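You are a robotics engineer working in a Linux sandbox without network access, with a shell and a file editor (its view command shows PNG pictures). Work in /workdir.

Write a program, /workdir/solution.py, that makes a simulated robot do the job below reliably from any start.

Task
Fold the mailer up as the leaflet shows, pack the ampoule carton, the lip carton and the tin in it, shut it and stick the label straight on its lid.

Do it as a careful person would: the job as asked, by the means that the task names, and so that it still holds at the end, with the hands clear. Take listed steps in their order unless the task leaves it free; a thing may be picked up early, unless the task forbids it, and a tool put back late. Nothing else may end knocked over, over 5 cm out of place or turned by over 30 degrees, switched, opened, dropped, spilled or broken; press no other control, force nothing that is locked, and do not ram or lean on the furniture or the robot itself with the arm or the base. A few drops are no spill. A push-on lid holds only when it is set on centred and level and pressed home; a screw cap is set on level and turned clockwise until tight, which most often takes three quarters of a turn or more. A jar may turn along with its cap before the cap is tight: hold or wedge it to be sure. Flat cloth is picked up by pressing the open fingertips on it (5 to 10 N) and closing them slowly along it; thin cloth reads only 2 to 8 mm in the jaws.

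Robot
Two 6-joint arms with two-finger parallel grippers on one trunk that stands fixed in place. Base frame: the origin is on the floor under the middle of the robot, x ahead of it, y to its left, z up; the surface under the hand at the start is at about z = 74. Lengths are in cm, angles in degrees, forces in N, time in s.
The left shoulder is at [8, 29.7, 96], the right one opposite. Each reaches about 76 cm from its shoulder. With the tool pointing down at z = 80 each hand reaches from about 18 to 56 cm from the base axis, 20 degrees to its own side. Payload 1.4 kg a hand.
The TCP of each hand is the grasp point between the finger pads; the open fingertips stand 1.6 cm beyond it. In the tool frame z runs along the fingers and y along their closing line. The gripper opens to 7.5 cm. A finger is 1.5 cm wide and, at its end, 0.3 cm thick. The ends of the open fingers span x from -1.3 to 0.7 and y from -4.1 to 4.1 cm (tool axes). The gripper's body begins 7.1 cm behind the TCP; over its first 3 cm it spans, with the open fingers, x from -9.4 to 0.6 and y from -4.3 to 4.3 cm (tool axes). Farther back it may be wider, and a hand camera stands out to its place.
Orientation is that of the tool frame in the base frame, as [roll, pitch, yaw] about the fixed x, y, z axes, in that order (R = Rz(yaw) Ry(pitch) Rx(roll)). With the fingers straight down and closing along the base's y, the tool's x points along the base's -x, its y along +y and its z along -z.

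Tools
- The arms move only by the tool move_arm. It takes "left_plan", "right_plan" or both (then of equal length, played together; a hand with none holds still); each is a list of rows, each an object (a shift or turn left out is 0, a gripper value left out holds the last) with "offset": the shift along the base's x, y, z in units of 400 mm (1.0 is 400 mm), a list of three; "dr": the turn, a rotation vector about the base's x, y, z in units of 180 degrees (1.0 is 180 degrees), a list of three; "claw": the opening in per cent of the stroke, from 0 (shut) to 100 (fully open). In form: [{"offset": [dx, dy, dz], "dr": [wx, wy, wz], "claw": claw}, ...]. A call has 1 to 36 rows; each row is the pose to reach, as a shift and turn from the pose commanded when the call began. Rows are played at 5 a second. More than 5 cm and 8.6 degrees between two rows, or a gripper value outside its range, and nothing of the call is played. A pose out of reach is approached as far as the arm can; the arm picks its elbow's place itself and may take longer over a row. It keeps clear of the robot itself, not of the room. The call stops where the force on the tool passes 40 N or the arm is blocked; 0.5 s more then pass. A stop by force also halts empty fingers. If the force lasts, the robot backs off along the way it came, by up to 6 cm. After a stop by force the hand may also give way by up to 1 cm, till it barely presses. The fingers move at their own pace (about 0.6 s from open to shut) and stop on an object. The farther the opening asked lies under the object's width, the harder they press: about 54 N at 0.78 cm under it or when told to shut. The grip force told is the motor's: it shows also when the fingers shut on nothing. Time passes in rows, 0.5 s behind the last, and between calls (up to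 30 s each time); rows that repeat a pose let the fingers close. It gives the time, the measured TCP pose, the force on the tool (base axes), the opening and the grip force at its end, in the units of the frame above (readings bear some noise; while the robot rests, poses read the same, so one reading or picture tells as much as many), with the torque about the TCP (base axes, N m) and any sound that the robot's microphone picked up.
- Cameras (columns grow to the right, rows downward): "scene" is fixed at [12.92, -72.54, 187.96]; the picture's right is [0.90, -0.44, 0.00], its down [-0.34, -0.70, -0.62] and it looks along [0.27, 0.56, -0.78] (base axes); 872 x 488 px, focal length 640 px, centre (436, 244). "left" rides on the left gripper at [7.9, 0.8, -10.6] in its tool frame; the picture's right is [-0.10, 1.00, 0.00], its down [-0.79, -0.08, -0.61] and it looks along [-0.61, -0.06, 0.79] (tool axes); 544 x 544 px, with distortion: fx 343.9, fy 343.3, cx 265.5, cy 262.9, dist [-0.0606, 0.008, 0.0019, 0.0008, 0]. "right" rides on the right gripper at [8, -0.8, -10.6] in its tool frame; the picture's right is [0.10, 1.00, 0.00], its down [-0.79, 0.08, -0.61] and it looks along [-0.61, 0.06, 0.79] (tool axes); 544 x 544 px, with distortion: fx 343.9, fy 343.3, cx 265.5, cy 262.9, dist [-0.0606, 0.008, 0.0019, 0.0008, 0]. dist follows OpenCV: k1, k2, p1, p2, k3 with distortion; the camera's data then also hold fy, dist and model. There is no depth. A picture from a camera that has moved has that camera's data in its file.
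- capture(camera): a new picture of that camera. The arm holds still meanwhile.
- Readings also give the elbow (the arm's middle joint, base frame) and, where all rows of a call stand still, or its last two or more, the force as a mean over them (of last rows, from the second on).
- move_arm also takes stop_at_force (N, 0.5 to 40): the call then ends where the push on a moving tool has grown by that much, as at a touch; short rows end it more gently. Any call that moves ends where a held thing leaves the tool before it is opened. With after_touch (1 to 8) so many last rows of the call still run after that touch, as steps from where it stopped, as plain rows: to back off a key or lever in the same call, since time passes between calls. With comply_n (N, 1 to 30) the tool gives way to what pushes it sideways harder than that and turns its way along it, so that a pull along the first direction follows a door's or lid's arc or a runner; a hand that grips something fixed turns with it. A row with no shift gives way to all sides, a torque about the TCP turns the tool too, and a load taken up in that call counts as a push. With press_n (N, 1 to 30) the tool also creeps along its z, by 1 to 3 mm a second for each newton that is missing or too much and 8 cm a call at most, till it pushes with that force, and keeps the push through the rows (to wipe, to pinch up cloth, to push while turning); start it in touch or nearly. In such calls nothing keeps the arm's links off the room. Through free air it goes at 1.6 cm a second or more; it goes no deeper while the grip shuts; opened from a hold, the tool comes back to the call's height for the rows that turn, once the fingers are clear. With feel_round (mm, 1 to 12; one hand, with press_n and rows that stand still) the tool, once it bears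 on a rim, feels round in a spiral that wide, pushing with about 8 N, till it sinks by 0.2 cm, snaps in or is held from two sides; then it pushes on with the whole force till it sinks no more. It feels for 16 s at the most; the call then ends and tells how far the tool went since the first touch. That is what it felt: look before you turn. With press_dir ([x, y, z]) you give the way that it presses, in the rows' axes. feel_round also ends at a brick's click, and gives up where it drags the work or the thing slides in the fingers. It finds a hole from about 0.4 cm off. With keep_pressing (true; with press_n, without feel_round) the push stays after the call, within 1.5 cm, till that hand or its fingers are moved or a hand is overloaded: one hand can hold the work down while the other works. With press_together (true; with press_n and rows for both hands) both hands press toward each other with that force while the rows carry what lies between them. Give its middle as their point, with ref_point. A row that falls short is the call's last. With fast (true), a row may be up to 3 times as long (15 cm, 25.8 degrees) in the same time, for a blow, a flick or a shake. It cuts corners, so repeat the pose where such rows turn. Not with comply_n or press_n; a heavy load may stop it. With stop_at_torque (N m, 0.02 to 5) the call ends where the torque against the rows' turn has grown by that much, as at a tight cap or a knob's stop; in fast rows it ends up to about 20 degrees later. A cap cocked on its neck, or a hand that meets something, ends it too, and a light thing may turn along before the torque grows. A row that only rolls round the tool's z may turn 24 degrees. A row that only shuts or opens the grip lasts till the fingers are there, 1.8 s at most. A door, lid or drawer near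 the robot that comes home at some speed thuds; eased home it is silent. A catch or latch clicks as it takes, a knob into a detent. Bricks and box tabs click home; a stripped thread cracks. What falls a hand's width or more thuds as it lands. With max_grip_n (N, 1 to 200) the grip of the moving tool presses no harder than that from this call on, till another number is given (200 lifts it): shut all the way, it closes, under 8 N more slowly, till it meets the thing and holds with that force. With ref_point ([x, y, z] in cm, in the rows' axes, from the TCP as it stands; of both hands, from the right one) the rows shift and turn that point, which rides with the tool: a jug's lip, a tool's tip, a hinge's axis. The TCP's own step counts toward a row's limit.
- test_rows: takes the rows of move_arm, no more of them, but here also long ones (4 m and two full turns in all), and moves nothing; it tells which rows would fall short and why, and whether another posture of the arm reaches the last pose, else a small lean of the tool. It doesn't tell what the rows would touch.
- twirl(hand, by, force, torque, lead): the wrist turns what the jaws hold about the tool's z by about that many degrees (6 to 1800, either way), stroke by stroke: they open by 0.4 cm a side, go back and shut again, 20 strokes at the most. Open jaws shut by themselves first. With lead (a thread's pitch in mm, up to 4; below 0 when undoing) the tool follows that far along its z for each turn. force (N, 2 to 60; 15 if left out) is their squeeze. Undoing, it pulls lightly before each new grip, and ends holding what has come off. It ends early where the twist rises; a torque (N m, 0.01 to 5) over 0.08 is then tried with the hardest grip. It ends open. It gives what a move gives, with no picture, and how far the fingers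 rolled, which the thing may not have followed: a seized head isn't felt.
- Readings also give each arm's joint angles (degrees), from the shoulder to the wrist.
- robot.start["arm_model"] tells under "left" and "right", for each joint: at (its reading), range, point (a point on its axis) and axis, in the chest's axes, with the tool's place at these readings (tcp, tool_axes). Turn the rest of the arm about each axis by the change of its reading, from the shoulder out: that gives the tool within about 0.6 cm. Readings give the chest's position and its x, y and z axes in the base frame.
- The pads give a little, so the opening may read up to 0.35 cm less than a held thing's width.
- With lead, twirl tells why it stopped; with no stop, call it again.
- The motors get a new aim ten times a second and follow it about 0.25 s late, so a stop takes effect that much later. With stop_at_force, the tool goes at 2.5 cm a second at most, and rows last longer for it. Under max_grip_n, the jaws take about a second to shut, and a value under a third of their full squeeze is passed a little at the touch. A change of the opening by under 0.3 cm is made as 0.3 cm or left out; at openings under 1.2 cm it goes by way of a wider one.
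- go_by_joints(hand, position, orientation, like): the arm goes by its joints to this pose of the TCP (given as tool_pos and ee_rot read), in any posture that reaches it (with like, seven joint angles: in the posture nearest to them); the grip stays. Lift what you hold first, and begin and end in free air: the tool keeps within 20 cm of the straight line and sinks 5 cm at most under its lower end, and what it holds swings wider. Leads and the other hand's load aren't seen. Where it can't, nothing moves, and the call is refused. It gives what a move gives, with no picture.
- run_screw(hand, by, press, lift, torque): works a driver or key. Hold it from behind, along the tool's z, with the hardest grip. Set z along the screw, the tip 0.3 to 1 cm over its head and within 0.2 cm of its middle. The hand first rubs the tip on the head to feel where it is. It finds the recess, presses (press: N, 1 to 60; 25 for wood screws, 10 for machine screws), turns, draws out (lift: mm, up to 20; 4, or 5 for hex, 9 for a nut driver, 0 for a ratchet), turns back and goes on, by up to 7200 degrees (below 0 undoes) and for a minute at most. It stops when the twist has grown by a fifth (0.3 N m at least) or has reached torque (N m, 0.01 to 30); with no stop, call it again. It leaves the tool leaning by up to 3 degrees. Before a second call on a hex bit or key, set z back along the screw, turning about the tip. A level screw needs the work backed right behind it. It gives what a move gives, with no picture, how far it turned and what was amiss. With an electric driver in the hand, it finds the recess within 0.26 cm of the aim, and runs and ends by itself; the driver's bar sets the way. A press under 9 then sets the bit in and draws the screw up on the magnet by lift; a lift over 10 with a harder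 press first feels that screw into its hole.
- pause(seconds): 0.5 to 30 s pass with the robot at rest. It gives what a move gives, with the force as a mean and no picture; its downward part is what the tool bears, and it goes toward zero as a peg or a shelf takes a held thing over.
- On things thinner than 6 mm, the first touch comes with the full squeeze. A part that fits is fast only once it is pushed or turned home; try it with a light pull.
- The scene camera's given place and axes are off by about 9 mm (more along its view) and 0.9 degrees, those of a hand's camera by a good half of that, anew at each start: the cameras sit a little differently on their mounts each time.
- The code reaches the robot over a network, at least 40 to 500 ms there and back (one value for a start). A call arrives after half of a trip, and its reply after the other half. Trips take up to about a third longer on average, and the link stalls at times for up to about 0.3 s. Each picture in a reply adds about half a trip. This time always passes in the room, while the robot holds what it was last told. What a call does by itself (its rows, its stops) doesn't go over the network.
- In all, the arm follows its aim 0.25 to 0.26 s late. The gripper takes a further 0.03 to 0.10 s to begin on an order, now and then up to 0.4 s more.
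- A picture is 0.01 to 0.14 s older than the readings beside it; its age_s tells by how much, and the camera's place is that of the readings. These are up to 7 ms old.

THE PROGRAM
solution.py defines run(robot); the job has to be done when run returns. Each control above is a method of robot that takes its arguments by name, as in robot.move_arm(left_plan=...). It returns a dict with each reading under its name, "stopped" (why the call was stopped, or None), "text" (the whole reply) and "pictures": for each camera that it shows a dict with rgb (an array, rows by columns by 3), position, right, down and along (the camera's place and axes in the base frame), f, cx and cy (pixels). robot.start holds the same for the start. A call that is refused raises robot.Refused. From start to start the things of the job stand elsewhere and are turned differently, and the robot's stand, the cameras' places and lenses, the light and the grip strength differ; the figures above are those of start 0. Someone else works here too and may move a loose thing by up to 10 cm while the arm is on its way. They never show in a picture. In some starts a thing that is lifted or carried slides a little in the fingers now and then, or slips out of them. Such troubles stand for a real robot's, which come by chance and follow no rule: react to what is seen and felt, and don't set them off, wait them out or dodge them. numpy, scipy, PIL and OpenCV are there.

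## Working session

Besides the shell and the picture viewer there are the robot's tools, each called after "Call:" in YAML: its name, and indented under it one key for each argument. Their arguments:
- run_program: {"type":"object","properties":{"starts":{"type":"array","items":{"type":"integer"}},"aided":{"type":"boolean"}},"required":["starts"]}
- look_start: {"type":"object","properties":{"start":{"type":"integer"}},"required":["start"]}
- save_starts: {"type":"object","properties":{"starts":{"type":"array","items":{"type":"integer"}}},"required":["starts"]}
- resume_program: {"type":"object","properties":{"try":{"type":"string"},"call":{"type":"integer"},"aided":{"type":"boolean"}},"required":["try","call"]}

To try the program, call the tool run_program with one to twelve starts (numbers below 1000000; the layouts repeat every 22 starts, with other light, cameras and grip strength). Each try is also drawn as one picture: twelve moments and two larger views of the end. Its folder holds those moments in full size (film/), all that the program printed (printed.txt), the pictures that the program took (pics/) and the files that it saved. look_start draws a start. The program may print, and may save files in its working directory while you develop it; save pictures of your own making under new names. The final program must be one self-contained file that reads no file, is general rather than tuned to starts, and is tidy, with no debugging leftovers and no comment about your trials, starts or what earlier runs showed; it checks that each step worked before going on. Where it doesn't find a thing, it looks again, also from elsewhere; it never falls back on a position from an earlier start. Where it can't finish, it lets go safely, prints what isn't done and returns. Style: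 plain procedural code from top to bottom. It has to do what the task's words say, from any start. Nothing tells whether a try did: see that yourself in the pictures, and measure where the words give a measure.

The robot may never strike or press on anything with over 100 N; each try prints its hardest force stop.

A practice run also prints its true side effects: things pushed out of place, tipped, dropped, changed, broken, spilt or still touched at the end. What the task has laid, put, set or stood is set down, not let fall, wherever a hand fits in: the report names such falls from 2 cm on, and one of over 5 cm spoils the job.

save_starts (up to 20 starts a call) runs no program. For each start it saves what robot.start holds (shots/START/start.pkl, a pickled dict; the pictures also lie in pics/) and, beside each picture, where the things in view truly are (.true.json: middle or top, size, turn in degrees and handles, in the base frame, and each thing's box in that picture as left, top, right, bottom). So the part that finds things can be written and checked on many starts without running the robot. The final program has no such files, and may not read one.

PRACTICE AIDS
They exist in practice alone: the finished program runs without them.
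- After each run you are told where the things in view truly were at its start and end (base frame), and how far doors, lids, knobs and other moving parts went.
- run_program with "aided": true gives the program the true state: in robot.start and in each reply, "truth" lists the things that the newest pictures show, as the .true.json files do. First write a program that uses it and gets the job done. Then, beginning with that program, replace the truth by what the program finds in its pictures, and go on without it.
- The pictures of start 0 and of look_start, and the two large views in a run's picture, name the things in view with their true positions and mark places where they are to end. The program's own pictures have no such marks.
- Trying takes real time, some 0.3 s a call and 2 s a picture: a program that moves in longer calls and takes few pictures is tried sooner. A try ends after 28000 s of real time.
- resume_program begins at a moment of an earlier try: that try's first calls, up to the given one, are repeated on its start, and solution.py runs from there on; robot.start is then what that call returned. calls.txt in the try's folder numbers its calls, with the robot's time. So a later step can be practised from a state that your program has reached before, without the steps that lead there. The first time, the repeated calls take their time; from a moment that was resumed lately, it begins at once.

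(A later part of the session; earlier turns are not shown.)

```bash
cd /workdir && cat src/00* 2>/dev/null; cat src/10_arm.py src/20_mailer.py
```

```text
"""Folds the mailer, packs the three goods in it, shuts it and sticks the label on its lid.

Lengths are in cm, angles in degrees and forces in N. Places on the mailer are given as
(u, v, z): u along the floor to the right, v toward the lid, z above the table. A hand's
strokes are written as for the right hand, and mirrored in u for the left.
"""
import re
from collections import namedtuple
from itertools import product
from types import SimpleNamespace

import cv2
import numpy as np
from scipy.optimize import least_squares
from scipy.spatial import cKDTree
from scipy.spatial.transform import Rotation

HANDS = ('left', 'right')
OTHER = {'left': 'right', 'right': 'left'}
OUTWARD = {'left': -1, 'right': 1}
TABLE = 74.0
X, Y, Z = np.eye(3)
S = SimpleNamespace()


class Failed(Exception):
    """A step that could not be done."""


# ---------------------------------------------------------------- geometry

def about(axis, degrees):
    return Rotation.from_rotvec(np.multiply.outer(degrees, axis), degrees=True).as_matrix()


def turn_between(a, b):
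    """The rotation vector, in degrees, that takes orientation a to b."""
    return Rotation.from_matrix(b @ np.swapaxes(a, -1, -2)).as_rotvec(degrees=True)


def turned(vector):
    return Rotation.from_rotvec(vector, degrees=True).as_matrix()


def cos_sin(degrees):
    return np.cos(np.radians(degrees)), np.sin(np.radians(degrees))


def wrap(degrees, period=360):
    return (degrees + period / 2) % period - period / 2


def length(vectors):
    return np.linalg.norm(vectors, axis=-1)


# ---------------------------------------------------------------- the arms

LIMITS = np.array([[-148, 173], [-88, 118], [22, 175], [-88, 88], [2, 178], [-118, 118]], float)
STIFFNESS = np.array([80, 80, 80, 10, 10, 10.0])
JOINT_FRICTION = np.array([0.3, 0.9, 0.55, 0.45, 0.4, 0.4])
TOOL_DOWN = np.diag([-1.0, 1.0, -1.0])
FINGERTIP = 1.6
WRIST_TO_TIP = np.array([4.4, 0, 16.63 + FINGERTIP])
FULL_GAP, PALM, MOST_STRAIN = 7.5, 8.7, 19.5
BEAM, SHOULDER_RADIUS = (16.3, 88.7), 6.5


def row_of_balls(link, first, last, radius, count):
    return [(link, *centre, radius) for centre in np.linspace(first, last, count)]


# Link (upper arm, forearm, wrist, hand), centre in that link's frame and radius.
ARM_BALLS = np.array(
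    row_of_balls(0, (0, 0, 13), (0, 0, 26.4), 4.2, 3)
    + row_of_balls(1, (0, 0, 0), (2.3, 0, 6), 5.5, 2)
    + row_of_balls(1, (4, 0, 7), (21, 0, 5), 3.2, 6)
    + row_of_balls(1, (24.6, 0, 6), (24.6, 0, 6), 4.6, 1)
    + row_of_balls(1, (26.5, -4, 6), (26.5, 4, 6), 1.6, 2)
    + row_of_balls(2, (8, -2, 1), (8, -2, 1), 2.2, 1)
    + row_of_balls(2, (0.4, 0, 6), (4.5, 0, 2.6), 2.9, 3)
    + row_of_balls(2, (5, 0, 0), (7.2, 0, -1.2), 2.8, 2)
    + row_of_balls(2, (7.5, 0, 1), (7.5, 0, 2.4), 2.6, 2)
    + row_of_balls(3, (-4.4, 0, -19.6), (-4.4, 0, -13.6), 3.0, 3)
    + row_of_balls(3, (-8, -2.9, -10.2), (-0.8, -2.9, -10.2), 1.6, 4)
    + row_of_balls(3, (-8, 2.9, -10.2), (-0.8, 2.9, -10.2), 1.6, 4)
    + row_of_balls(3, (-8, 0, -10.2), (-0.8, 0, -10.2), 1.6, 2)
    + row_of_balls(3, (1, 0, -13.1), (6, 0, -13.1), 1.2, 3)
    + row_of_balls(3, (8.5, 0, -13), (8.5, 0, -13), 2.2, 1))
# A finger and its link as balls: centre from the fingertip, and radius.
FINGER_BALLS = np.array([(0, 0.15, -0.5, 0.5), (-0.4, 0.3, -2, 0.7), (0, 0.5, -4, 0.7), (-2.3, 0.5, -4, 0.7),
                         (-0.2, 0.8, -6.6, 0.9), (-2.2, 0.8, -6.6, 0.9), (-4.2, 0.8, -6.6, 0.9), (-4.2, 3.1, -8, 0.8)])

NO_LOAD = np.zeros((0, 4))
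# An arm's error: the offsets of its six joints, and a shift and a turn of the fingertips in the base frame.
NO_ERROR = np.zeros(12)

# A waypoint: the middle between the fingertips, the tool's axes, the push and the opening.
Way = namedtuple('Way', 'p R push gap')


def shoulder(hand):
    return np.array([6, -30.0 * OUTWARD[hand], 96])


def joints_for(hand, p, R):
    """Joint angles for stacks of fingertip poses; an elbow angle of zero marks those out of reach."""
    side = -OUTWARD[hand]
    wrist = p - R @ WRIST_TO_TIP - shoulder(hand)
    azimuth = np.degrees(np.arctan2(wrist[:, 1], wrist[:, 0]))
    pitch, roll, spin = Rotation.from_matrix(about(Z, -azimuth) @ R @ TOOL_DOWN).as_euler('YXZ', degrees=True).T
    out = length(wrist[:, :2]) - 2 + 7.4 * cos_sin(pitch)[1]
    up = wrist[:, 2] + 7.4 * cos_sin(pitch)[0]
    upper, fore = 26.4, np.hypot(24.5, 6)
    cosine = (out ** 2 + up ** 2 - upper ** 2 - fore ** 2) / (2 * upper * fore)
    bend = np.arccos(np.clip(cosine, -1, 1))
    second = np.degrees(np.arctan2(out, up) - np.arctan2(fore * np.sin(bend), upper + fore * np.cos(bend)))
    third = np.degrees(bend + np.arctan2(6, 24.5)) - 100 * np.maximum(cosine - 1, 0)
    return np.column_stack([-side * azimuth, second, third, pitch - second - third + 180, 90 + side * roll, side * spin])


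def link_frames(hand, q, error):
    """Origins and axes of the upper arm, the forearm, the wrist and the fingertips."""
    side, q = -OUTWARD[hand], q + error[:6]
    swing = about(Z, -side * q[:, 0])
    upper = swing @ about(Y, q[:, 1])
    fore = upper @ about(Y, q[:, 2] - 90)
    wrist = fore @ about(Y, q[:, 3] - 90)
    tool = wrist @ about(X, side * (q[:, 4] - 90)) @ about(Z, side * q[:, 5]) @ TOOL_DOWN
    root = shoulder(hand) + error[6:9] + swing @ [2, 0, 0]
    elbow = root + upper @ [0, 0, 26.4]
    joint = elbow + fore @ [24.5, 0, 6] + wrist @ [0, 0, -7.4]
    return np.stack([root, elbow, joint, joint + tool @ WRIST_TO_TIP], 1), np.stack([upper, fore, wrist, turned(error[9:]) @ tool], 1)


def tip_poses(hand, q, error=NO_ERROR):
    origins, axes = link_frames(hand, q, error)
    return origins[:, 3], axes[:, 3]


def joints_of(hand, ways, error=NO_ERROR):
    return joints_for(hand, np.array([w.p for w in ways]) - error[6:9], turned(-error[9:]) @ np.array([w.R for w in ways])) - error[:6]


def as_true(hand, way):
    """Where the fingertips truly are when they read like this."""
    p, R = tip_poses(hand, joints_of(hand, [way]), S.error[hand])
    return way._replace(p=p[0], R=R[0])


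def as_read(hand, way):
    p, R = tip_poses(hand, joints_of(hand, [way], S.error[hand]))
    return way._replace(p=p[0], R=R[0])


def yielding(hand, q):
    """By how many degrees each joint gives way to one newton on the hand, along each axis."""
    def point(joints):
        p, R = tip_poses(hand, joints)
        return p - S.bears_at[hand] * R[:, :, 2]
    levers = np.stack([point(q + nudge) - point(q) for nudge in 0.01 * np.eye(6)], 1) / np.radians(0.01) / 100
    return np.degrees(levers / STIFFNESS[:, None])


def loaded_joints(hand, ways):
    """The joint angles of the waypoints, those to command so that the soft joints give their push, and the strain of that.

    An arm that trails its command by too much is stopped as blocked, so a push is cut down to what the arm can give.
    """
    q, push = joints_of(hand, ways, S.error[hand]), np.array([w.push for w in ways])
    if not push.any():
        return q, q, 0.0
    give = np.einsum('njk,nk->nj', yielding(hand, q), push)
    (p, R), (pushed, bent) = tip_poses(hand, q), tip_poses(hand, q + give)
    strain = np.maximum(length(turn_between(R, bent)), 1.47 * length(pushed - p))
    return q, q + give * (MOST_STRAIN / np.maximum(strain, MOST_STRAIN))[:, None], strain.max()


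def limit_margin(q):
    return min((q - LIMITS[:, 0]).min(), (LIMITS[:, 1] - q).min())


def arm_balls(hand, q, gaps, error):
    """Centres (row, ball, xyz) and radii of the balls that fill the arm, then its fingers, then what they hold."""
    origins, axes = link_frames(hand, q, error)
    link = ARM_BALLS[:, 0].astype(int)
    centres = [origins[:, link] + np.einsum('nbij,bj->nbi', axes[:, link], ARM_BALLS[:, 1:4])]
    for side in (-1, 1):
        local = (FINGER_BALLS[:, :3] + np.multiply.outer(gaps, Y / 2)[:, None]) * (1, side, 1)
        centres.append(origins[:, 3:] + np.einsum('nij,nbj->nbi', axes[:, 3], local))
    load = S.load[hand]
    centres.append(origins[:, 3:] + np.einsum('nij,bj->nbi', axes[:, 3], load[:, :3]))
    return np.concatenate(centres, 1), np.r_[ARM_BALLS[:, 4], FINGER_BALLS[:, 3], FINGER_BALLS[:, 3], load[:, 3]]


def between(a, b, share):
    return Way(a.p + share * (b.p - a.p), turned(share * turn_between(a.R, b.R)) @ a.R,
               a.push + share * (b.push - a.push), a.gap + share * (b.gap - a.gap))


def steps_between(a, b, cm, degrees):
    return max(1, int(np.ceil(max(length(b.p - a.p) / cm, length(turn_between(a.R, b.R)) / degrees,
                                  length(b.push - a.push) / 8, abs(b.gap - a.gap) / (1.2 * cm)))))


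def filled(plans, cm, degrees):
    """The hands' waypoints with steps between them, in equal number for each hand."""
    dense = {hand: [ways[0]] for hand, ways in plans.items()}
    for k in range(1, len(next(iter(plans.values())))):
        count = max(steps_between(ways[k - 1], ways[k], cm, degrees) for ways in plans.values())
        for hand, ways in plans.items():
            dense[hand] += [between(ways[k - 1], ways[k], (i + 1) / count) for i in range(count)]
    return dense


# ---------------------------------------------------------------- moving

def reading(hand):
    """The fingertips' pose as the robot reads it."""
    R = Rotation.from_euler('xyz', S.reply[hand + '_ee_rot'], degrees=True).as_matrix()
    return Way(S.reply[hand + '_tool_pos'] + FINGERTIP * R[:, 2], R, np.zeros(3), S.reply[hand + '_finger_gap'])


def felt(hand):
    """The push of the fingertips, from how far the joints lag behind their command."""
    now, sent = joints_of(hand, [reading(hand), S.sent[hand]])
    return np.linalg.lstsq(yielding(hand, now[None])[0], sent - now - S.lead[hand] * JOINT_FRICTION)[0]


def stay(hand):
    """The hand is to stay where it has got to, without pushing."""
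    S.aim[hand], S.lead[hand] = as_true(hand, reading(hand))._replace(gap=S.sent[hand].gap), np.zeros(6)


def commands(hand, ways):
    """Poses to command for these waypoints, ahead of them by the load and by the joints' friction."""
    q = loaded_joints(hand, ways)[1]
    if limit_margin(q[1:]) < -3:
        raise Failed(f'the {hand} hand cannot reach a place')
    leads = [S.lead[hand]]
    for step in np.diff(q, axis=0):
        leads.append(np.clip(leads[-1] + step / 0.25, -1, 1))
    S.lead[hand] = leads[-1]
    q = np.clip(q + np.array(leads) * JOINT_FRICTION, LIMITS[:, 0] + 0.5, LIMITS[:, 1] - 0.5)
    poses = [Way(p, R, np.zeros(3), w.gap) for p, R, w in zip(*tip_poses(hand, q), ways)]
    return [S.sent[hand]] + poses[1:]


def row_for(origin, way):
    shift = way.p - origin.p - FINGERTIP * (way.R[:, 2] - origin.R[:, 2])
    return {'offset': (shift / 40).tolist(), 'dr': (turn_between(origin.R, way.R) / 180).tolist(),
            'claw': float(np.clip(100 * way.gap / FULL_GAP, 0, 100))}


def shortfalls():
    """For each hand that fell short in the last call: the row, and by how many centimetres and degrees."""
    found = re.findall(r'(left|right) hand out of reach.*?row (\d+).*?short by ([\d.]+) cm and ([\d.]+)', S.reply['text'])
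    return {hand: (int(row), float(cm), float(degrees)) for hand, row, cm, degrees in found}


def cut_short(last, row, cm, degrees):
    """The pose that a hand was sent to in place of a row that it could not take."""
    step = row_for(last, row)
    size, miss = max((40 * length(step['offset']), cm), (18 * length(step['dr']), degrees / 10))
    return between(last, row, max(1 - miss / max(size, 0.01), 0))._replace(gap=row.gap)


def move(plans, cm=3.5, degrees=7, settle=1, carrying=False, **options):
    """Takes the hands through their waypoints together. Tells whether they got there.

    Card that slides off a finger, a jolt or a row that falls a little short also ends a call. The hands then go on,
    unless a thing that is being carried may be lost.
    """
    dense = filled({hand: [S.aim[hand], *ways] for hand, ways in plans.items()}, cm, degrees)
    rows = {hand: commands(hand, ways) for hand, ways in dense.items()}
    rows = {hand: ways + ways[-1:] * settle for hand, ways in rows.items()}
    patience = 8
    while len(rows[next(iter(rows))]) > 1:
        rows = filled({hand: [S.sent[hand], *ways[1:]] for hand, ways in rows.items()}, 4.6, 8.3)
        S.reply = S.robot.move_arm(**{hand + '_plan': [row_for(ways[0], w) for w in ways[1:37]]
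                                      for hand, ways in rows.items()}, **options)
        S.clicks += S.reply['text'].count('click')
        stopped, short = S.reply['stopped'] or '', shortfalls()
        played = min([36, len(rows[next(iter(rows))]) - 1] + [row for row, _, _ in short.values()])
        if stopped:
            row = re.search(r'row (\d+)', stopped)
            played = max(int(row[1]) - 2, 0) if row else 0
            patience -= 9 if carrying or not row else 1 if 'left the tool' in stopped else 3 if 'force' in stopped else 5
            rows = {hand: rows.get(hand, [S.sent[hand]] * len(rows[next(iter(rows))])) for hand in HANDS}
            S.sent = {hand: reading(hand)._replace(gap=rows[hand][played + 1].gap) for hand in HANDS}
        else:
            S.sent.update({hand: ways[played] for hand, ways in rows.items()})
            for hand, (_, short_cm, short_degrees) in short.items():
                S.sent[hand] = cut_short(*rows[hand][played - 1:played + 1], short_cm, short_degrees)
                patience -= 9 if short_cm > 3.5 or short_degrees > 9 else 0.3 + 0.5 * short_cm
        if patience < 0:
            S.wariness = min(S.wariness + 0.6 * bool(short), 1.2)
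            for hand in rows:
                stay(hand)
            return False
        rows = {hand: ways[played:] for hand, ways in rows.items()}
    S.aim.update({hand: ways[-1] for hand, ways in plans.items()})
    return True


def together(plans, cm=1.2, **options):
    if not move(plans, cm, **options):
        raise Failed('a hand was stopped on its way')


def stroke(hand, ways, cm=1.2, **options):
    together({hand: ways}, cm, **options)


def grip(hand, gap, force=200, wait=0):
    stroke(hand, [S.aim[hand]._replace(gap=gap)], cm=FULL_GAP, settle=1 + round(5 * wait), max_grip_n=force)


def true_up(hand):
    """In free air a hand rests where it is sent. If it does not, a row was cut short, and the command is put right."""
    p, R = tip_poses(hand, joints_of(hand, [reading(hand)]) + S.lead[hand] * JOINT_FRICTION)
    if length(p[0] - S.sent[hand].p) > 0.6 or length(turn_between(R[0], S.sent[hand].R)) > 2.5:
        S.sent[hand] = S.sent[hand]._replace(p=p[0], R=R[0])
        stroke(hand, [S.aim[hand]])


def forget_load(hand):
    S.held.pop(hand, None)
    S.load[hand] = NO_LOAD


def shifted(way, shift):
    return way._replace(p=way.p + shift, push=np.zeros(3))


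# ---------------------------------------------------------------- the mailer

CARD = 0.3
FLOOR_U, FLOOR_V, WALL = 10.33, 5.65, 6.8
EAR_U, TOP_U, INNER_U, FLAP_U = 10.0, 17.12, 17.8, 24.32
LID_V, TUCK_V, WING_U = 12.45, 23.38, 9.25
EAR = np.array([(EAR_U, 6.03), (15.1, 6.03), (15.1, 10.75), (12.7, 12.1), (EAR_U, 12.2)])
WING = np.array([(WING_U, 12.72), (10.2, 12.85), (11.4, 13.35), (13.05, 14.7), (15.02, 17.3), (15.02, 20.7), (WING_U, 22.85)])
NOTCH = np.array([(-1.15, 0), (-0.95, 0.55), (-0.55, 0.92), (0, 1.05), (0.55, 0.92), (0.95, 0.55), (1.15, 0)]) - (0, LID_V)
TAB = np.array([(FLAP_U, 1.85), (FLAP_U + 0.25, 2.2), (FLAP_U + 0.25, 3.65), (FLAP_U, 4.0)])

# A panel: the one it hangs on, a point of its hinge, the way it runs from there, and its flat outline.
Panel = namedtuple('Panel', 'parent hinge runs outline')


def rectangle(u0, u1, v0, v1):
    return np.array([(u0, v0), (u1, v0), (u1, v1), (u0, v1)])


def blank_panels():
    panels = {
        'floor': Panel(None, (0, 0), Y, rectangle(-FLOOR_U, FLOOR_U, -FLOOR_V, FLOOR_V)),
        'front wall': Panel('floor', (0, -FLOOR_V), -Y, np.vstack([rectangle(EAR_U, -EAR_U, -FLOOR_V, -LID_V)[[3, 0, 1, 2]], NOTCH])),
        'back wall': Panel('floor', (0, FLOOR_V), Y, rectangle(-EAR_U, EAR_U, FLOOR_V, LID_V)),
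        'lid': Panel('back wall', (0, LID_V), Y, rectangle(-WING_U, WING_U, LID_V, TUCK_V)),
        'tuck flap': Panel('lid', (0, TUCK_V), Y, np.array([(-8.75, TUCK_V), (8.75, TUCK_V), (8.75, 27.5), (8.2, 28.9),
                                                           (6.8, 29.5), (-6.8, 29.5), (-8.2, 28.9), (-8.75, 27.5)]))}
    for side, s in OUTWARD.items():
        for name, parent, hinge, outline in (
                ('front ear', 'front wall', EAR_U, EAR * (1, -1)),
                ('back ear', 'back wall', EAR_U, EAR),
                ('wing', 'lid', WING_U, WING),
                ('outer wall', 'floor', FLOOR_U, rectangle(FLOOR_U, TOP_U, -FLOOR_V, FLOOR_V)),
                ('wall top', side + ' outer wall', TOP_U, rectangle(TOP_U, INNER_U, -5.35, 5.35)),
                ('inner wall', side + ' wall top', INNER_U,
                 np.array([(INNER_U, -5.3), (FLAP_U, -5), *TAB[::-1] * (1, -1), *TAB, (FLAP_U, 5), (INNER_U, 5.3)]))):
            panels[f'{side} {name}'] = Panel(parent, (s * hinge, 0), s * X, outline * (s, 1))
    return panels


PANELS = blank_panels()
SLOTS = [rectangle(9.42, 9.88, 1.77, 4.12) * signs for signs in product((-1, 1), (-1, 1))]


def panel_frames(folds):
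    """For each panel the turn and shift that take its flat outline to its place on the mailer."""
    frames = {None: (np.eye(3), CARD / 2 * Z)}
    for name, panel in PANELS.items():
        R, t = frames[panel.parent]
        fold, hinge = about(np.cross(panel.runs, Z), folds.get(name, 0.0)), np.array([*panel.hinge, 0])
        frames[name] = R @ fold, t + R @ (hinge - fold @ hinge)
    return frames


def grid_in(outline, step):
    low, high = outline.min(0), outline.max(0)
    axes = [np.linspace(a, b, int(np.ceil((b - a) / step)) + 1) for a, b in zip(low, high)]
    contour = outline.astype(np.float32)
    return np.array([p for p in product(*axes) if cv2.pointPolygonTest(contour, p, True) > -0.2])


def along_outline(outline, step):
    return np.vstack([np.linspace(a, b, int(np.ceil(length(b - a) / step)), endpoint=False)
                      for a, b in zip(outline, np.roll(outline, -1, 0))])


PANEL_POINTS = {name: grid_in(panel.outline, 1.3) for name, panel in PANELS.items()}
BLANK_OUTLINE = np.pad(np.vstack([along_outline(panel.outline, 3) for panel in PANELS.values()]), ((0, 0), (0, 1)))


def placed(pose, points):
    """Points of a thing's own frame in the base frame, for its pose (x, y, yaw) on the table."""
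    return np.asarray(points) @ about(Z, pose[2]).T + (pose[0], pose[1], TABLE)


def mailer_points(folds, without=()):
    frames = panel_frames(folds)
    return placed(S.mailer, np.vstack([points @ frames[name][0][:, :2].T + frames[name][1]
                                       for name, points in PANEL_POINTS.items() if name not in without]))


def edge_height(name):
    R, t = panel_frames(S.folds)[name]
    return (PANEL_POINTS[name] @ R[:, :2].T + t)[:, 2].max()


def tool(lean=0, forward=0, yaw=0, spin=0):
    """Tool axes on the mailer. At zero the fingers point down and close along u, with the camera in front.

    The hand leans out to its own side and the fingers point forward; a spin of 90 puts the camera outside.
    """
    return about(Z, -yaw) @ about(Y, lean) @ about(X, forward) @ about(Z, spin + 90) @ TOOL_DOWN


def at(hand, place, R, gap=0.0, push=(0, 0, 0), finger=None, pose=None):
    """A waypoint on the mailer, mirrored for the left hand.

    With finger (a direction), it is the tip of the finger on that side that comes to the place.
    """
    place = np.array(place, float)
    if finger is not None:
        place -= np.sign(R[:, 1] @ finger) * gap / 2 * R[:, 1]
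    pose = S.mailer if pose is None else pose
    to_base = about(Z, pose[2]) @ np.diag([OUTWARD[hand], 1, 1])
    return Way(placed(pose, np.zeros(3)) + to_base @ place, to_base @ R @ np.diag([1, OUTWARD[hand], 1]), to_base @ np.array(push, float), gap)


def dip(R):
    """How far the lowest corner of the shut fingers lies under the middle of their tips."""
    return 0.5 * abs(R[2, 0]) + 0.3 * abs(R[2, 1])


def tip_on_mailer(hand):
    offset = as_true(hand, reading(hand)).p - placed(S.mailer, np.zeros(3))
    return offset @ about(Z, S.mailer[2]) * (OUTWARD[hand], 1, 1)


# ---------------------------------------------------------------- choosing postures and routes

CLUTTER_TOP, FEEDER_TOP = 1.5, 7.5
SIZES = {'feeder': (12, 11.8), 'label': (8, 11)}


def obstacles(without=(), sweeps=()):
    """Points of all that stands on the table, with the mailer also in the given further states of folding."""
    clouds = [mailer_points({**S.folds, **folds}, without) for folds in ({}, *sweeps)]
    for name, (width, depth) in SIZES.items():
        if name in S.places and name not in without:
            top = grid_in(rectangle(-width / 2, width / 2, -depth / 2, depth / 2), 1.5)
            clouds += [placed(S.places[name], np.c_[top, np.full(len(top), z)]) for z in np.arange(FEEDER_TOP + 0.3, 4, -1.5)]
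    if 'clutter' not in without:
        clouds.append(S.clutter + CLUTTER_TOP * Z)
    points = np.vstack([*clouds, shoulder('left') - 50 * X])
    return cKDTree(points[points[:, 2] > TABLE + 0.9])


def swept(hand, ways):
    """The balls that the arm fills along these waypoints, as it stands and as it is commanded."""
    dense = filled({hand: list(ways)}, 3, 10)[hand]
    (q, commanded, strain), gaps = loaded_joints(hand, dense), [w.gap for w in dense]
    centres, radii = arm_balls(hand, q, gaps, S.error[hand])
    q, centres = np.vstack([q, commanded]), np.vstack([centres, arm_balls(hand, commanded, gaps, NO_ERROR)[0]])
    trees = {radius: cKDTree(centres[:, radii == radius].reshape(-1, 3)) for radius in np.unique(radii)}
    return SimpleNamespace(q=q, centres=centres, radii=radii, real=len(dense), strain=strain, trees=trees)


def room_for(arm, cloud, other):
    """For each step, the least room between an arm and the table, the things on it, the robot's body and the other arm."""
    centres = arm.centres[:arm.real]
    rooms = [(cloud.query(centres, distance_upper_bound=9)[0] - arm.radii).min(1),
             (centres[..., 2] - TABLE - arm.radii)[:, :len(ARM_BALLS)].min(1)]
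    ahead, above = arm.centres[:, 5:, 0] - BEAM[0], arm.centres[:, 5:, 2] - BEAM[1]
    own = [np.hypot(np.maximum(ahead, 0), np.maximum(above, 0)) + np.minimum(np.maximum(ahead, above), 0) - arm.radii[5:],
           length(abs(arm.centres[:, 14:, :2]) - shoulder('left')[:2]) - SHOULDER_RADIUS - arm.radii[14:]]
    for radius, tree in other.trees.items() if other else ():
        own.append(tree.query(arm.centres, distance_upper_bound=radius + 10)[0] - arm.radii - radius - 1)
    return np.concatenate([*rooms, np.hstack(own).min(1) - S.wariness]).reshape(-1, arm.real).min(0)


def trouble(hand, ways, cloud, other):
    """A cost that grows as the waypoints near the joints' limits, a stretched arm, a strained wrist or a collision."""
    arm = swept(hand, ways)
    margin = limit_margin(arm.q)
    if margin < 1:
        return 1000 - margin
    room = room_for(arm, cloud, other).min()
    return (max(7 - margin, 0) + 0.015 * max(55 - arm.q[:, 2].min(), 0) ** 2 + 0.3 * max(arm.strain - 13, 0)
            + max(arm.strain - MOST_STRAIN, 0) + 4 * max(1.5 - room, 0) + 30 * max(0.3 - room, 0))


def standing(hand):
    return swept(hand, [S.aim[hand]])


def choose(hand, make, cloud, other, **choices):
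    """The arguments for make whose waypoints are the least trouble. Of each choice the first is liked best."""
    ranked = sorted(product(*(enumerate(values) for values in choices.values())), key=lambda c: sum(k for k, _ in c))
    best, least = None, np.inf
    for combination in ranked:
        cost = 0.5 * sum(k for k, _ in combination)
        if cost >= least:
            break
        arguments = dict(zip(choices, (value for _, value in combination)))
        cost += trouble(hand, make(**arguments), cloud, other)
        if cost < least:
            best, least = arguments, cost
    if least >= 1000:
        raise Failed(f'the {hand} hand finds no posture for its work')
    return best


def by_joints(hand, nodes):
    """Waypoints that lead from node to node evenly in all joints."""
    q = joints_of(hand, nodes, S.error[hand])
    ways = []
    for k, node in enumerate(nodes[1:]):
        if 0 in (k, len(nodes) - 2 - k) and length(node.p - nodes[k].p) == 0:
            continue
        count = steps_between(nodes[k], node, 3, 6)
        inner = tip_poses(hand, np.linspace(q[k], q[k + 1], count + 1), S.error[hand])
        gaps = np.linspace(nodes[k].gap, node.gap, count + 1)
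        ways += [Way(p, R, np.zeros(3), gap) for p, R, gap in zip(*inner, gaps)][1:-1] + [node]
    return ways


def parked(hand, gap):
    return Way(np.array([31, -27.0 * OUTWARD[hand], TABLE + 20]), TOOL_DOWN, np.zeros(3), gap)


def travel(hand, goal, **options):
    """Goes through free air by the most direct route that keeps clear."""
    here = shifted(S.aim[hand], 0)
    cloud, other, out = obstacles(), standing(OTHER[hand]), -OUTWARD[hand] * Y
    detours = [0 * Z, 5 * Z, 5 * out + 2 * Z, 3 * Z - 6 * X, 11 * Z, 7 * out + 3 * Z - 8 * X, 9 * Z - 7 * X, 12 * out + 6 * Z - 4 * X]
    best, least = None, np.inf
    for first, last in sorted(product(detours, detours), key=lambda pair: length(np.array(pair)).sum()):
        cost = 0.15 * (length(first) + length(last))
        if cost >= least:
            break
        ways = by_joints(hand, [here, shifted(here, first), shifted(goal, last), goal])
        arm = swept(hand, [here, *ways])
        if limit_margin(arm.q) > -2:
            room = room_for(arm, cloud, other)
            cost += (np.maximum(3 - room, 0) ** 2).sum() + 30 * max(0.5 - room.min(), 0) + max(3 - limit_margin(arm.q), 0)
            if cost < least:
                best, least = ways, cost
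    if best is None:
        raise Failed(f'the {hand} hand finds no way to its work')
    stroke(hand, best, cm=4, degrees=8, **options)
    true_up(hand)


def park(hand):
    travel(hand, parked(hand, S.aim[hand].gap))


def arrive(goals):
    """Brings both hands to their goals, the one first that the other is less in the way of."""
    cloud = obstacles()
    costs = {hand: trouble(hand, [goal], cloud, standing(OTHER[hand])) for hand, goal in goals.items()}
    order = sorted(goals, key=costs.get)
    if costs[order[0]] > 6:
        park(order[1])
    for hand in order:
        travel(hand, goals[hand])
```

```bash
cd /workdir && cat src/30_vision.py src/35_look.py
```

```text
# ---------------------------------------------------------------- pictures

# The table's colour, as the logarithms of red and of blue over green.
WOOD = np.array([0.15, -0.37])
FINGER_END = np.array([(-1.2, 0, -0.95), (-0.6, 0, 0), (0.5, 0, 0), (0.5, 0.3, 0), (0.5, 0.62, -1.3)])


def smoothed(image, sigma):
    return cv2.GaussianBlur(image, (0, 0), sigma)


def disc(radius):
    return cv2.getStructuringElement(cv2.MORPH_ELLIPSE, (2 * radius + 1,) * 2)


def view_of(hand, data):
    """A hand camera's picture without distortion, with its pixels sorted by colour."""
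    given, wanted = (np.array([[data['f'], 0, data['cx']], [0, fy, data['cy']], [0, 0, 1]]) for fy in (data['fy'], data['f']))
    rgb = smoothed(cv2.undistort(data['rgb'], given, np.array(data['dist']), None, wanted).astype(np.float32), 1.2) + 2
    view = SimpleNamespace(hand=hand, rgb=rgb, bright=rgb.max(2), f=data['f'], centre=np.array([data['cx'], data['cy']]),
                           read={side: reading(side) for side in HANDS}, given=np.array(data['position']),
                           given_axes=Rotation.from_matrix(np.column_stack([data['right'], data['down'], data['along']])).as_matrix())
    lit, chroma = view.bright > 35, np.log(rgb[..., ::2] / rgb[..., 1:2])
    wood = (view.bright > 55) & (length(chroma - WOOD) < 0.2)
    if wood.mean() > 0.1:
        S.cast[hand] = np.median(chroma[wood], 0) - WOOD
    warm, cool = (chroma - S.cast[hand]).transpose(2, 0, 1)
    view.colours = {'card': lit & (warm + cool > 0.15) & (warm > 0.17) & (warm < 0.85),
                    'wood': (view.bright > 45) & (warm + cool < -0.07) & (cool < -0.2) & (warm > 0.05),
                    'white': (view.bright > 90) & (abs(warm) < 0.17) & (abs(cool + 0.04) < 0.18),
                    'ampoule carton': lit & (cool - warm > 0.3) & (cool > 0.12),
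                    'lip carton': lit & (warm > 0.65) & (cool > -0.15),
                    'tin': lit & (warm < -0.12) & (cool < -0.2)}
    place_camera(view)
    add_card_marks(view)
    return view


def place_camera(view):
    """Corrects the camera's given place by all that is known of the arm's error."""
    read = view.read[view.hand]
    view.tips = as_true(view.hand, read)
    turn = view.tips.R @ read.R.T
    view.eye = view.tips.p + turn @ (view.given - read.p) + view.tips.R @ S.mount[view.hand], turn @ view.given_axes


def eye_of(view, error):
    """The camera's place and axes if the fingertips are shifted and turned by this much more."""
    turn = turned(error[3:6])
    return view.tips.p + error[:3] + turn @ (view.eye[0] - view.tips.p), turn @ view.eye[1]


def rays_of(view, eye, pixels):
    return np.c_[(pixels - view.centre) / view.f, np.ones(len(pixels))] @ eye[1].T


def projected(view, eye, points):
    """Pixels and depths."""
    local = (points - eye[0]) @ eye[1]
    return view.centre + view.f * local[:, :2] / np.maximum(local[:, 2:], 0.5), local[:, 2]


def on_level(view, pixels, height):
    rays = rays_of(view, view.eye, pixels)
    return view.eye[0] + rays * (TABLE + height - view.eye[0][2]) / np.minimum(rays[:, 2:], -0.02)


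def in_sight(view, pixels):
    """Which of these pixels lie in the picture and surely do not show the robot."""
    rays = rays_of(view, view.eye, pixels)
    rays /= length(rays)[:, None]
    clear = ((pixels > 3) & (pixels < np.array(view.bright.shape[::-1]) - 4)).all(1)
    for hand, read in view.read.items():
        centres, radii = arm_balls(hand, joints_of(hand, [read]), [read.gap], S.error[hand])
        centres, radii = centres[0] - view.eye[0], radii + (0.55 if hand == view.hand else 1.2)
        apart = length(centres) > radii + 0.3
        clear &= (rays @ centres[apart].T < np.sqrt(length(centres[apart]) ** 2 - radii[apart] ** 2)).all(1)
    return clear


def at_pixels(image, pixels):
    columns, rows = np.clip(np.round(pixels).astype(int), 0, np.array(image.shape[1::-1]) - 1).T
    return image[rows, columns]


def mount_error(view):
    """How far a hand's camera sits from its given place, in tool axes, from the outline of the open fingertips."""
    tips, eye = view.tips, view.eye
    points, normals = [], []
    for side in (-1, 1):
        corners = tips.p + (FINGER_END * (1, side, 1) + side * tips.gap / 2 * Y) @ tips.R.T
        pixels = projected(view, eye, corners)[0]
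        for k in range(len(corners) - 1):
            normal = (pixels[k + 1] - pixels[k])[::-1] * (1, -1)
            points += [*np.linspace(corners[k], corners[k + 1], 8)[1:-1]]
            normals += [normal / length(normal) * np.sign(normal @ (pixels[k] - pixels.mean(0)))] * 6
    shade, best = np.log(view.bright), np.zeros(3)
    for step in (0.09, 0.02):
        shifts = best + step * np.array([*product(range(-14, 15), range(-14, 15), range(-16, 17, 2))]) @ eye[1].T
        pixels = projected(view, eye, (points - shifts[:, None]).reshape(-1, 3))[0].reshape(len(shifts), -1, 2)
        outer, inner = (cv2.remap(shade, np.float32(pixels + side * np.array(normals)), None, cv2.INTER_LINEAR) for side in (2, -2))
        contrast = np.minimum((np.exp(outer - inner) - 1) / (np.exp(outer - inner) + 1), 0.9)
        best, found = shifts[contrast.mean(1).argmax()], contrast[contrast.mean(1).argmax()]
    return S.mount[view.hand] + best @ tips.R if np.percentile(found, 15) > 0.15 else None


def without_print(view):
    """The card in a picture, without the small patches of its colour that lie on white, as on the leaflet."""
    card = view.colours['card']
    count, labels = cv2.connectedComponents(card.astype(np.uint8))
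    around = cv2.dilate(labels.astype(np.float32), disc(5)).astype(int)
    area, white, wood = (np.bincount(around[mask], minlength=count) for mask in (card, view.colours['white'], view.colours['wood']))
    return card & ((white <= wood) | (area > 0.3 * area.max()))[labels]


def add_card_marks(view):
    """Adds the card's edges (pixels and outward normals) and a grid of pixels that show card or bare table."""
    pink = smoothed(view.rgb @ np.float32([1, -2, 1]), 0.8)
    scale = 125 / np.maximum(cv2.dilate(pink, disc(4)), 14)
    slopes = [cv2.Sobel(pink, cv2.CV_32F, *order) * scale for order in ((1, 0), (0, 1))]
    pixels = np.argwhere(cv2.Canny(*(slope.astype(np.int16) for slope in slopes), 60, 110, L2gradient=True))[::2, ::-1].astype(float)
    normals = -np.column_stack([at_pixels(slope, pixels) for slope in slopes])
    normals /= length(normals)[:, None]
    card = without_print(view)
    keep = at_pixels(card, pixels - 2 * normals) & at_pixels(card, pixels - 4 * normals) & in_sight(view, pixels)
    pixels, normals = pixels[keep], normals[keep]
    both = at_pixels(card, pixels + 3 * normals) & at_pixels(card, pixels + 6 * normals)
    view.edges, view.normals = np.vstack([pixels, pixels[both]]), np.vstack([normals, -normals[both]])
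    grid = np.mgrid[4:card.shape[1]:8, 4:card.shape[0]:8].reshape(2, -1).T.astype(float)
    grid = grid[(at_pixels(card, grid) | at_pixels(view.colours['wood'], grid)) & in_sight(view, grid)]
    view.grid, view.on_card = grid, at_pixels(card, grid)


# ---------------------------------------------------------------- fitting the mailer to a picture

NAMES = list(PANELS)
CELL, CORNER = 0.05, np.array([-26, -14])


def flat_map():
    """The flat blank as a map that holds the number of the panel at each place, or -1."""
    image = np.full((900, 1040), -1, np.int16)
    for number, outline in [*enumerate(panel.outline for panel in PANELS.values()), *((-1, slot) for slot in SLOTS)]:
        cv2.fillPoly(image, [np.round(8 * (outline - CORNER) / CELL).astype(np.int32)], number, shift=3)
    return image


FLAT_MAP = flat_map()


def panel_at(points):
    return at_pixels(FLAT_MAP, (points - CORNER) / CELL)


def rim_samples():
    """Points round the panels: panel, place, direction along the rim, and the panel beyond if it is a hinge."""
    rows = []
    for outline in [panel.outline for panel in PANELS.values()] + SLOTS:
        for a, b in zip(outline, np.roll(outline, -1, 0)):
            count = int(np.ceil(length(b - a) / 0.3))
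            points = a + np.outer((np.arange(count) + 0.5) / count, b - a)
            for along in ((b - a) / length(b - a), (a - b) / length(b - a)):
                left = 0.09 * np.array([-along[1], along[0]])
                rows += [(inside, *p, *along, beyond) for p, inside, beyond in zip(points, panel_at(points + left), panel_at(points - left))
                         if inside >= 0 and inside != beyond]
    rows = np.unique(np.round(rows, 3), axis=0)
    return SimpleNamespace(panel=rows[:, 0].astype(int), place=rows[:, 1:3], along=rows[:, 3:5], beyond=rows[:, 5].astype(int))


def hangs_on(name, root):
    return name == root or name is not None and hangs_on(PANELS[name].parent, root)


RIM = rim_samples()
CARRIED_BY = np.array([[hangs_on(name, root) for root in NAMES[1:]] for name in NAMES])
HINGES = np.array([[(*panel.hinge, 0), np.cross(panel.runs, Z)] for panel in PANELS.values()])


def posed(state, origin):
    """The panels' axes and origins, and the camera's place in each panel's frame. A state is the camera's error, the pose and the folds."""
    frames = panel_frames(dict(zip(NAMES[1:], state[9:])))
    axes = about(Z, state[8]) @ np.array([frames[name][0] for name in NAMES])
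    origins = placed(state[6:9], [frames[name][1] for name in NAMES])
    return axes, origins, np.einsum('pij,pi->pj', axes, origin - origins)


def first_hit(axes, seen_from, rays):
    """After how many of its lengths each ray meets the card."""
    local = rays @ axes
    rise = np.where(abs(local[..., 2]) < 1e-6, 1e-6, local[..., 2])
    reach = (np.sign(seen_from[:, 2:]) * CARD / 2 - seen_from[:, 2:]) / rise
    met = panel_at((seen_from[:, None, :2] + reach[..., None] * local[..., :2]).reshape(-1, 2)).reshape(reach.shape)
    return np.where((met == np.arange(len(NAMES))[:, None]) & (reach > 0), reach, np.inf).min(0)


def visible_rim(view, state):
    """The edges that the camera should see: pixels, outward normals, and how far they move outward with the state."""
    eye = eye_of(view, state)
    axes, origins, seen_from = posed(state, eye[0])
    face = np.sign(seen_from[:, 2])
    points = np.einsum('nij,nj->ni', axes[RIM.panel], np.c_[RIM.place, face[RIM.panel] * CARD / 2]) + origins[RIM.panel]
    pixels, depth = projected(view, eye, points)
    fold = state[8 + np.maximum(RIM.panel, RIM.beyond)]
    keep = (RIM.beyond < 0) | (abs(fold) > 25) & ((face[RIM.panel] * fold < 0) | (face[RIM.beyond] * fold < 0))
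    keep &= (depth > 1.5) & (abs(pixels - view.centre) < 1.15 * view.centre).all(1)
    keep[keep] = first_hit(axes, seen_from, points[keep] - eye[0]) > 1 - 0.4 / depth[keep]
    points, pixels, depth, panel = points[keep], pixels[keep], depth[keep], RIM.panel[keep]
    outward = face[panel, None] * np.cross(np.einsum('nij,nj->ni', axes[panel, :, :2], RIM.along[keep]), eye[0] - points)
    normals = outward @ eye[1][:, :2]
    slope = outward * (view.f / depth / length(normals))[:, None]

    def turning(pivots):
        return np.radians(np.cross(points - pivots, slope))
    hinge_points, hinge_axes = np.einsum('pij,pkj->kpi', axes, HINGES)[:, 1:]
    folding = np.einsum('pni,pi->np', turning((hinge_points + origins[1:])[:, None]), hinge_axes) * CARRIED_BY[panel]
    moves = np.c_[-slope, -turning(view.tips.p + state[:3]), slope[:, :2], turning(origins[0])[:, 2], folding]
    return pixels, normals / length(normals)[:, None], moves


def matched(view, state, scale):
    """For each edge in the picture: how far it lies outside its partner on the model, its weight, and the partner's moves."""
    pixels, normals, moves = visible_rim(view, state)
    if len(pixels) == 0 or len(view.edges) == 0:
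        return np.zeros(0), np.zeros(0), np.zeros((0, len(state)))
    reach = 2.5 * scale + 6
    distance, partner = cKDTree(np.c_[pixels, reach * normals]).query(np.c_[view.edges, reach * view.normals])
    misses = ((view.edges - pixels[partner]) * normals[partner]).sum(1)
    return misses, 1 / (1 + (misses / scale) ** 2 + (distance / reach) ** 4) ** 2, moves[partner]


def stray_share(view, state):
    """The card that is seen outside the model and the table that is seen inside it, as a share of the card seen."""
    eye = eye_of(view, state)
    axes, _, seen_from = posed(state, eye[0])
    covered = np.isfinite(first_hit(axes, seen_from, rays_of(view, eye, view.grid)))
    return (covered != view.on_card).sum() / max(view.on_card.sum(), 1)


def fitted(view, start, doubt, scales=(32, 32, 22, 16, 11, 8, 6, 4, 3, 2, 2)):
    """Moves the model's edges onto the picture's, from coarse to fine. Doubts are covariances."""
    state, held = start.copy(), np.linalg.inv(doubt)
    for scale in scales:
        misses, weights, moves = matched(view, state, scale)
        pull = moves.T * weights / (3 * scale) ** 2
        information = pull @ moves + held
        state += np.linalg.solve(information, pull @ misses + held @ (start - state))
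    share, stray = weights.sum() / max(len(weights), 60), stray_share(view, state)
    return SimpleNamespace(state=state, doubt=np.linalg.inv(information), share=share, stray=stray, merit=share - stray)


# ---------------------------------------------------------------- following the mailer

# What is estimated together: the errors of both arms and the mailer's pose. S.doubt is its covariance.
PARTS = {'left': slice(0, 12), 'right': slice(12, 24), 'mailer': slice(24, 27)}
ARM_SPREAD = np.array([0.8, 0.8, 1.2, 3.5, 2, 3.5, 1.1, 0.8, 0.5, 0.6, 0.7, 0.4])
POSTURE_SPREAD = np.array([0.1, 0.1, 0.1, 0.22, 0.22, 0.22, 0, 0, 0])
STILL, NUDGED, MOVED = (0.12, 0.12, 0.3), (1, 1, 4), (8, 8, 25)


def picture(hand):
    return view_of(hand, S.robot.capture(camera=hand)['pictures'][hand])


def bearing(hand, read):
    """How the error of fingertips that read like this, and the mailer's pose, depend on what is estimated."""
    q, tips = joints_of(hand, [read]), as_true(hand, read)
    p, R = tip_poses(hand, q + 0.01 * np.eye(6), S.error[hand])
    slopes = np.zeros((9, 27))
    slopes[:6, PARTS[hand]] = np.c_[np.c_[p - tips.p, turn_between(tips.R, R)].T / 0.01, np.eye(6)]
    slopes[6:, PARTS['mailer']] = np.eye(3)
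    return slopes


def first_doubt():
    """The joints may be off by degrees, but the resting fingertips only by millimetres."""
    doubt = np.diag(np.r_[ARM_SPREAD, ARM_SPREAD, MOVED] ** 2)
    slopes = np.vstack([bearing(hand, reading(hand))[:3] for hand in HANDS])
    return doubt - doubt @ slopes.T @ np.linalg.solve(slopes @ doubt @ slopes.T + 0.35 ** 2 * np.eye(6), slopes @ doubt)


def best_fit(view, poses, guesses, spread):
    """Fits the mailer from each of these poses, and then from each guess at a fold."""
    place_camera(view)
    fit = SimpleNamespace(view=view, slopes=bearing(view.hand, view.read[view.hand]), all_doubt=S.doubt + np.diag(np.r_[np.zeros(24), spread] ** 2))
    fit.prior = fit.slopes @ fit.all_doubt @ fit.slopes.T + np.diag(POSTURE_SPREAD ** 2)
    doubt = np.diag(np.r_[np.zeros(9), [14 if name in guesses else 3 for name in NAMES[1:]]] ** 2)
    doubt[:9, :9] = fit.prior

    def tried(pose, folds, **options):
        result = fitted(view, np.r_[np.zeros(6), pose, [folds[name] for name in NAMES[1:]]], doubt, **options)
        return result.merit, pose, folds, result
    folds = {**S.folds, **{name: angles[0] for name, angles in guesses.items()}}
    if len(poses) > 3:
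        rough = sorted((tried(pose, folds, scales=(45, 32, 22, 14, 9)) for pose in poses), key=lambda t: -t[0])
        poses = [result.state[6:9] for *_, result in rough[:3]]
    best = max((tried(pose, folds) for pose in poses), key=lambda t: t[0])
    for name, angles in guesses.items():
        rival = max([best] + [tried(best[1], {**best[2], name: angle}) for angle in angles[1:]], key=lambda t: t[0])
        best = rival if rival[0] > best[0] + 0.012 else best
    vars(fit).update(vars(best[3]), pose=best[1], guessed=list(guesses))
    return fit


def learn(fit):
    """Takes a fit over into the estimates, if it explains its picture."""
    if fit.stray > 0.2 or fit.share < (0.3 if fit.stray > 0.05 else 0.15):
        return False
    gain = fit.all_doubt @ fit.slopes.T @ np.linalg.inv(fit.prior)
    change = gain @ (fit.state[:9] - np.r_[np.zeros(6), fit.pose])
    S.doubt = fit.all_doubt - gain @ (fit.prior - fit.doubt[:9, :9]) @ gain.T
    S.mailer = np.r_[fit.state[6:8], wrap(fit.state[8] + 90) - 90]
    for hand in HANDS:
        aim = as_read(hand, S.aim[hand])
        S.error[hand] = S.error[hand] + change[PARTS[hand]]
        S.aim[hand] = as_true(hand, aim)
    for name, angle, variance in zip(NAMES[1:], fit.state[9:], np.diag(fit.doubt)[9:]):
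        if name in fit.guessed or variance < 2:
            S.folds[name] = angle
    place_camera(fit.view)
    return True


def look(hand, guesses=None, spread=NUDGED):
    """Takes a picture and brings the mailer's pose and folds up to date.

    Guesses are angles that folds may have; the first holds unless the picture speaks for another.
    """
    view = picture(hand)
    if not learn(best_fit(view, [S.mailer], guesses or {}, spread)):
        raise Failed('the mailer is not as expected')
    return view


# ---------------------------------------------------------------- finding the other things

# Length, width and height, in the order of packing.
GOODS = {'ampoule carton': (11.5, 5.2, 1.6), 'lip carton': (8.5, 4.6, 1.6), 'tin': (5.6, 5.6, 1.7)}
TRAY_FLOOR = 0.4
LABEL_HALF = np.array([3.0, 4.0])


def block(long, wide, low, high):
    return np.array([*product((-long / 2, long / 2), (-wide / 2, wide / 2), (low, high))])


def outlines(view, mask, least=150, thinnest=1):
    """For each patch of a mask, largest first: its pixels' middle and those points of its outline that are its own."""
    mask = cv2.morphologyEx(cv2.morphologyEx(mask.astype(np.uint8), cv2.MORPH_OPEN, disc(1)), cv2.MORPH_CLOSE, disc(4))
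    cv2.drawContours(mask, cv2.findContours(mask, cv2.RETR_EXTERNAL, cv2.CHAIN_APPROX_NONE)[0], -1, 1, cv2.FILLED)
    contours = cv2.findContours(cv2.morphologyEx(mask, cv2.MORPH_OPEN, disc(thinnest)), cv2.RETR_EXTERNAL, cv2.CHAIN_APPROX_NONE)[0]
    patches = [c[:, 0].astype(float) for c in sorted(contours, key=cv2.contourArea, reverse=True) if cv2.contourArea(c) > least]
    return [(points.mean(0), points[in_sight(view, points)]) for points in patches]


def outside_by(view, corners, pixels):
    """How many pixels each of these lies outside the outline of a convex body."""
    shown = projected(view, view.eye, corners)[0]
    hull = shown[cv2.convexHull(np.float32(shown), returnPoints=False)[:, 0]]
    normals = (np.roll(hull, -1, 0) - hull)[:, ::-1] * (1, -1)
    normals /= np.maximum(length(normals), 1e-9)[:, None]
    return (pixels @ normals.T - (hull * normals).sum(1)).max(1) + 0.5


def fitted_body(view, corners, middle, pixels):
    """The pose on the table of a convex body with this outline, and the share of a whole outline that bears it out."""
    place = on_level(view, middle[None], corners[:, 2].max())[0]

    def misses(pose):
        return outside_by(view, placed(pose, corners), pixels)
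    fits = [least_squares(misses, (*place[:2], yaw), x_scale=(1, 1, 10), loss='soft_l1', max_nfev=20) for yaw in (0, 45, 90, 135)]
    pose = least_squares(misses, min(fits, key=lambda fit: fit.cost).x, x_scale=(1, 1, 10), loss='cauchy', max_nfev=20).x
    whole = cv2.arcLength(cv2.convexHull(np.float32(projected(view, view.eye, placed(pose, corners))[0])), True)
    return pose, ((abs(misses(pose)) < 2.2).sum() - (misses(pose) > 5).sum()) / (0.9 * whole)


def find_label(views):
    """The label is a white rectangle at the feeder's height, with the dark feeder round it. It faces the robot."""
    found = [(0.35, None)]
    inside, around = ([(u, v, FEEDER_TOP) for u, v in spots] for spots in (product((-2, 0, 2), (0, 2, 3)), product((-4.3, 4.3), (1, 3, 5.5))))
    for view in views:
        for middle, pixels in outlines(view, view.colours['white'], 600, 6)[:8]:
            if len(pixels) > 60:
                pose, share = fitted_body(view, block(*2 * LABEL_HALF, FEEDER_TOP - 0.01, FEEDER_TOP), middle, pixels)
                pose[2] = wrap(pose[2] + 90, 180) - 90
                light, dark = (np.median(at_pixels(view.bright, projected(view, view.eye, placed(pose, spots))[0])) for spots in (inside, around))
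                if dark < 0.6 * light:
                    found.append((share, pose))
    pose = max(found, key=lambda pair: pair[0])[1]
    if pose is not None:
        S.places.update(label=pose, feeder=np.r_[placed(pose, (0, 4.3, 0))[:2], pose[2]])
    return pose is not None


def body_of(name, level):
    long, wide, high = GOODS[name]
    if long > wide:
        return block(long, wide, level, level + high)
    return np.array([(*np.multiply(cos_sin(angle), wide / 2), z) for angle in range(0, 360, 15) for z in (level, level + high)])


def find_good(views, name, level=TRAY_FLOOR):
    """The pose of one of the goods, told by its colour, or None."""
    found = [fitted_body(view, body_of(name, level), middle, pixels)
             for view in views for middle, pixels in outlines(view, view.colours[name])[:2] if len(pixels) > 30]
    return max([(None, 0.4), *found], key=lambda pair: pair[1])[0]


# ---------------------------------------------------------------- looking over the table

# The table as a grid of square centimetres.
TABLE_CELLS = np.stack(np.meshgrid(np.arange(10, 100), np.arange(-70, 70), [TABLE]), -1)[:, :, 0]
# Where the hands look from: place of the right hand, and its lean, forward tilt, yaw and spin.
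LOOKOUTS = [((33, -33, 26), (0, 6, 0, 0)), ((32, -15, 26), (15, 5, 10, 0)), ((36, -15, 22), (15, 0, 0, 90))]
FURTHER_LOOKOUTS = [((36, -46, 26), (0, 12, 0, 0)), ((36, -22, 30), (-15, 22, 0, 0))]


def map_table(views):
    """Finds the table's front edge, the places where something stands on it, and the room round them."""
    cells = TABLE_CELLS.reshape(-1, 3)
    free, taken = np.zeros((2, len(cells)))
    for view in views:
        pixels, depth = projected(view, view.eye, cells)
        seen = in_sight(view, pixels) & (depth > 5)
        axes, _, seen_from = posed(np.r_[np.zeros(6), S.mailer, [S.folds[name] for name in NAMES[1:]]], view.eye[0])
        hidden = np.isfinite(first_hit(axes, seen_from, cells - view.eye[0]))
        wood = at_pixels(view.colours['wood'], pixels)
        free += seen & wood
        taken += seen & ~wood & ~hidden
    free, taken = (image.reshape(TABLE_CELLS.shape[:2]) for image in (free, taken))
    ahead = TABLE_CELLS[0, :, 0]
    bare = (free > 3 * taken)[25:-25].sum(0) > 0.6 * (free + taken > 0)[25:-25].sum(0) + 5
    S.edge = ahead[bare.argmax()]
    clutter = cv2.morphologyEx(np.uint8((taken > 4 * free) & (ahead > S.edge + 1)), cv2.MORPH_OPEN, np.ones((3, 3), np.uint8))
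    S.clutter = TABLE_CELLS[clutter > 0]
    S.room = cv2.distanceTransform(1 - clutter, cv2.DIST_L2, 5) - cv2.distanceTransform(clutter, cv2.DIST_L2, 5) - 0.5 + clutter


def room_at(points):
    return at_pixels(S.room, points[:, :2] - TABLE_CELLS[0, 0, :2])


def search_poses(view):
    """Poses round the middle of the card in a picture, in all turns."""
    height = mailer_points(S.folds)[:, 2].mean() - TABLE
    points = on_level(view, view.grid[view.on_card], height)
    middle = np.average(points, 0, length(points - view.eye[0]) ** 3)
    own = (mailer_points(S.folds).mean(0) - placed(S.mailer, np.zeros(3))) @ about(Z, S.mailer[2])
    return [np.r_[(middle - about(Z, yaw) @ own)[:2], yaw] for yaw in range(0, 360, 15)]


def look_from(lookouts):
    views = []
    for (x, y, z), posture in lookouts:
        arrive({hand: at(hand, (-y, x, z), tool(*posture), FULL_GAP * (hand not in S.held), pose=(0, 0, -90)) for hand in HANDS})
        views += [picture(hand) for hand in HANDS]
    return views


def find_mailer(views, unsure=()):
    """Searches these views for the mailer, and for the angles of the folds that are unsure. Tells whether it was found."""
    found = False
    for view in sorted(views, key=lambda view: -len(view.edges)):
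        place_camera(view)
        if len(view.edges) > 150:
            guesses = {name: (S.folds[name], *range(-30 if 'ear' in name else 0, 121, 30)) for name in unsure}
            fit = best_fit(view, [S.mailer], guesses, STILL if found else MOVED)
            if not found and fit.merit < 0.55:
                fit = max(fit, best_fit(view, search_poses(view), guesses, MOVED), key=lambda fit: fit.merit)
            found |= learn(fit)
    return found


def survey():
    """Looks over the table from several places. This also tells how far the hands and their cameras are off."""
    S.views = []
    for lookouts in (LOOKOUTS, FURTHER_LOOKOUTS):
        S.views += look_from(lookouts)
        for hand in HANDS:
            if not S.mount[hand].any():
                errors = [error for error in (mount_error(view) for view in S.views if view.hand == hand) if error is not None]
                S.mount[hand] = np.median(errors, 0) if errors else S.mount[hand]
        found = find_mailer(S.views, S.unsure)
        for view in S.views:
            place_camera(view)
        if found and (find_label([view for view in S.views if view.hand == 'right']) or 'label' in S.places):
            return map_table(S.views)
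    raise Failed('the label is not to be seen' if found else 'the mailer is not to be seen')
```

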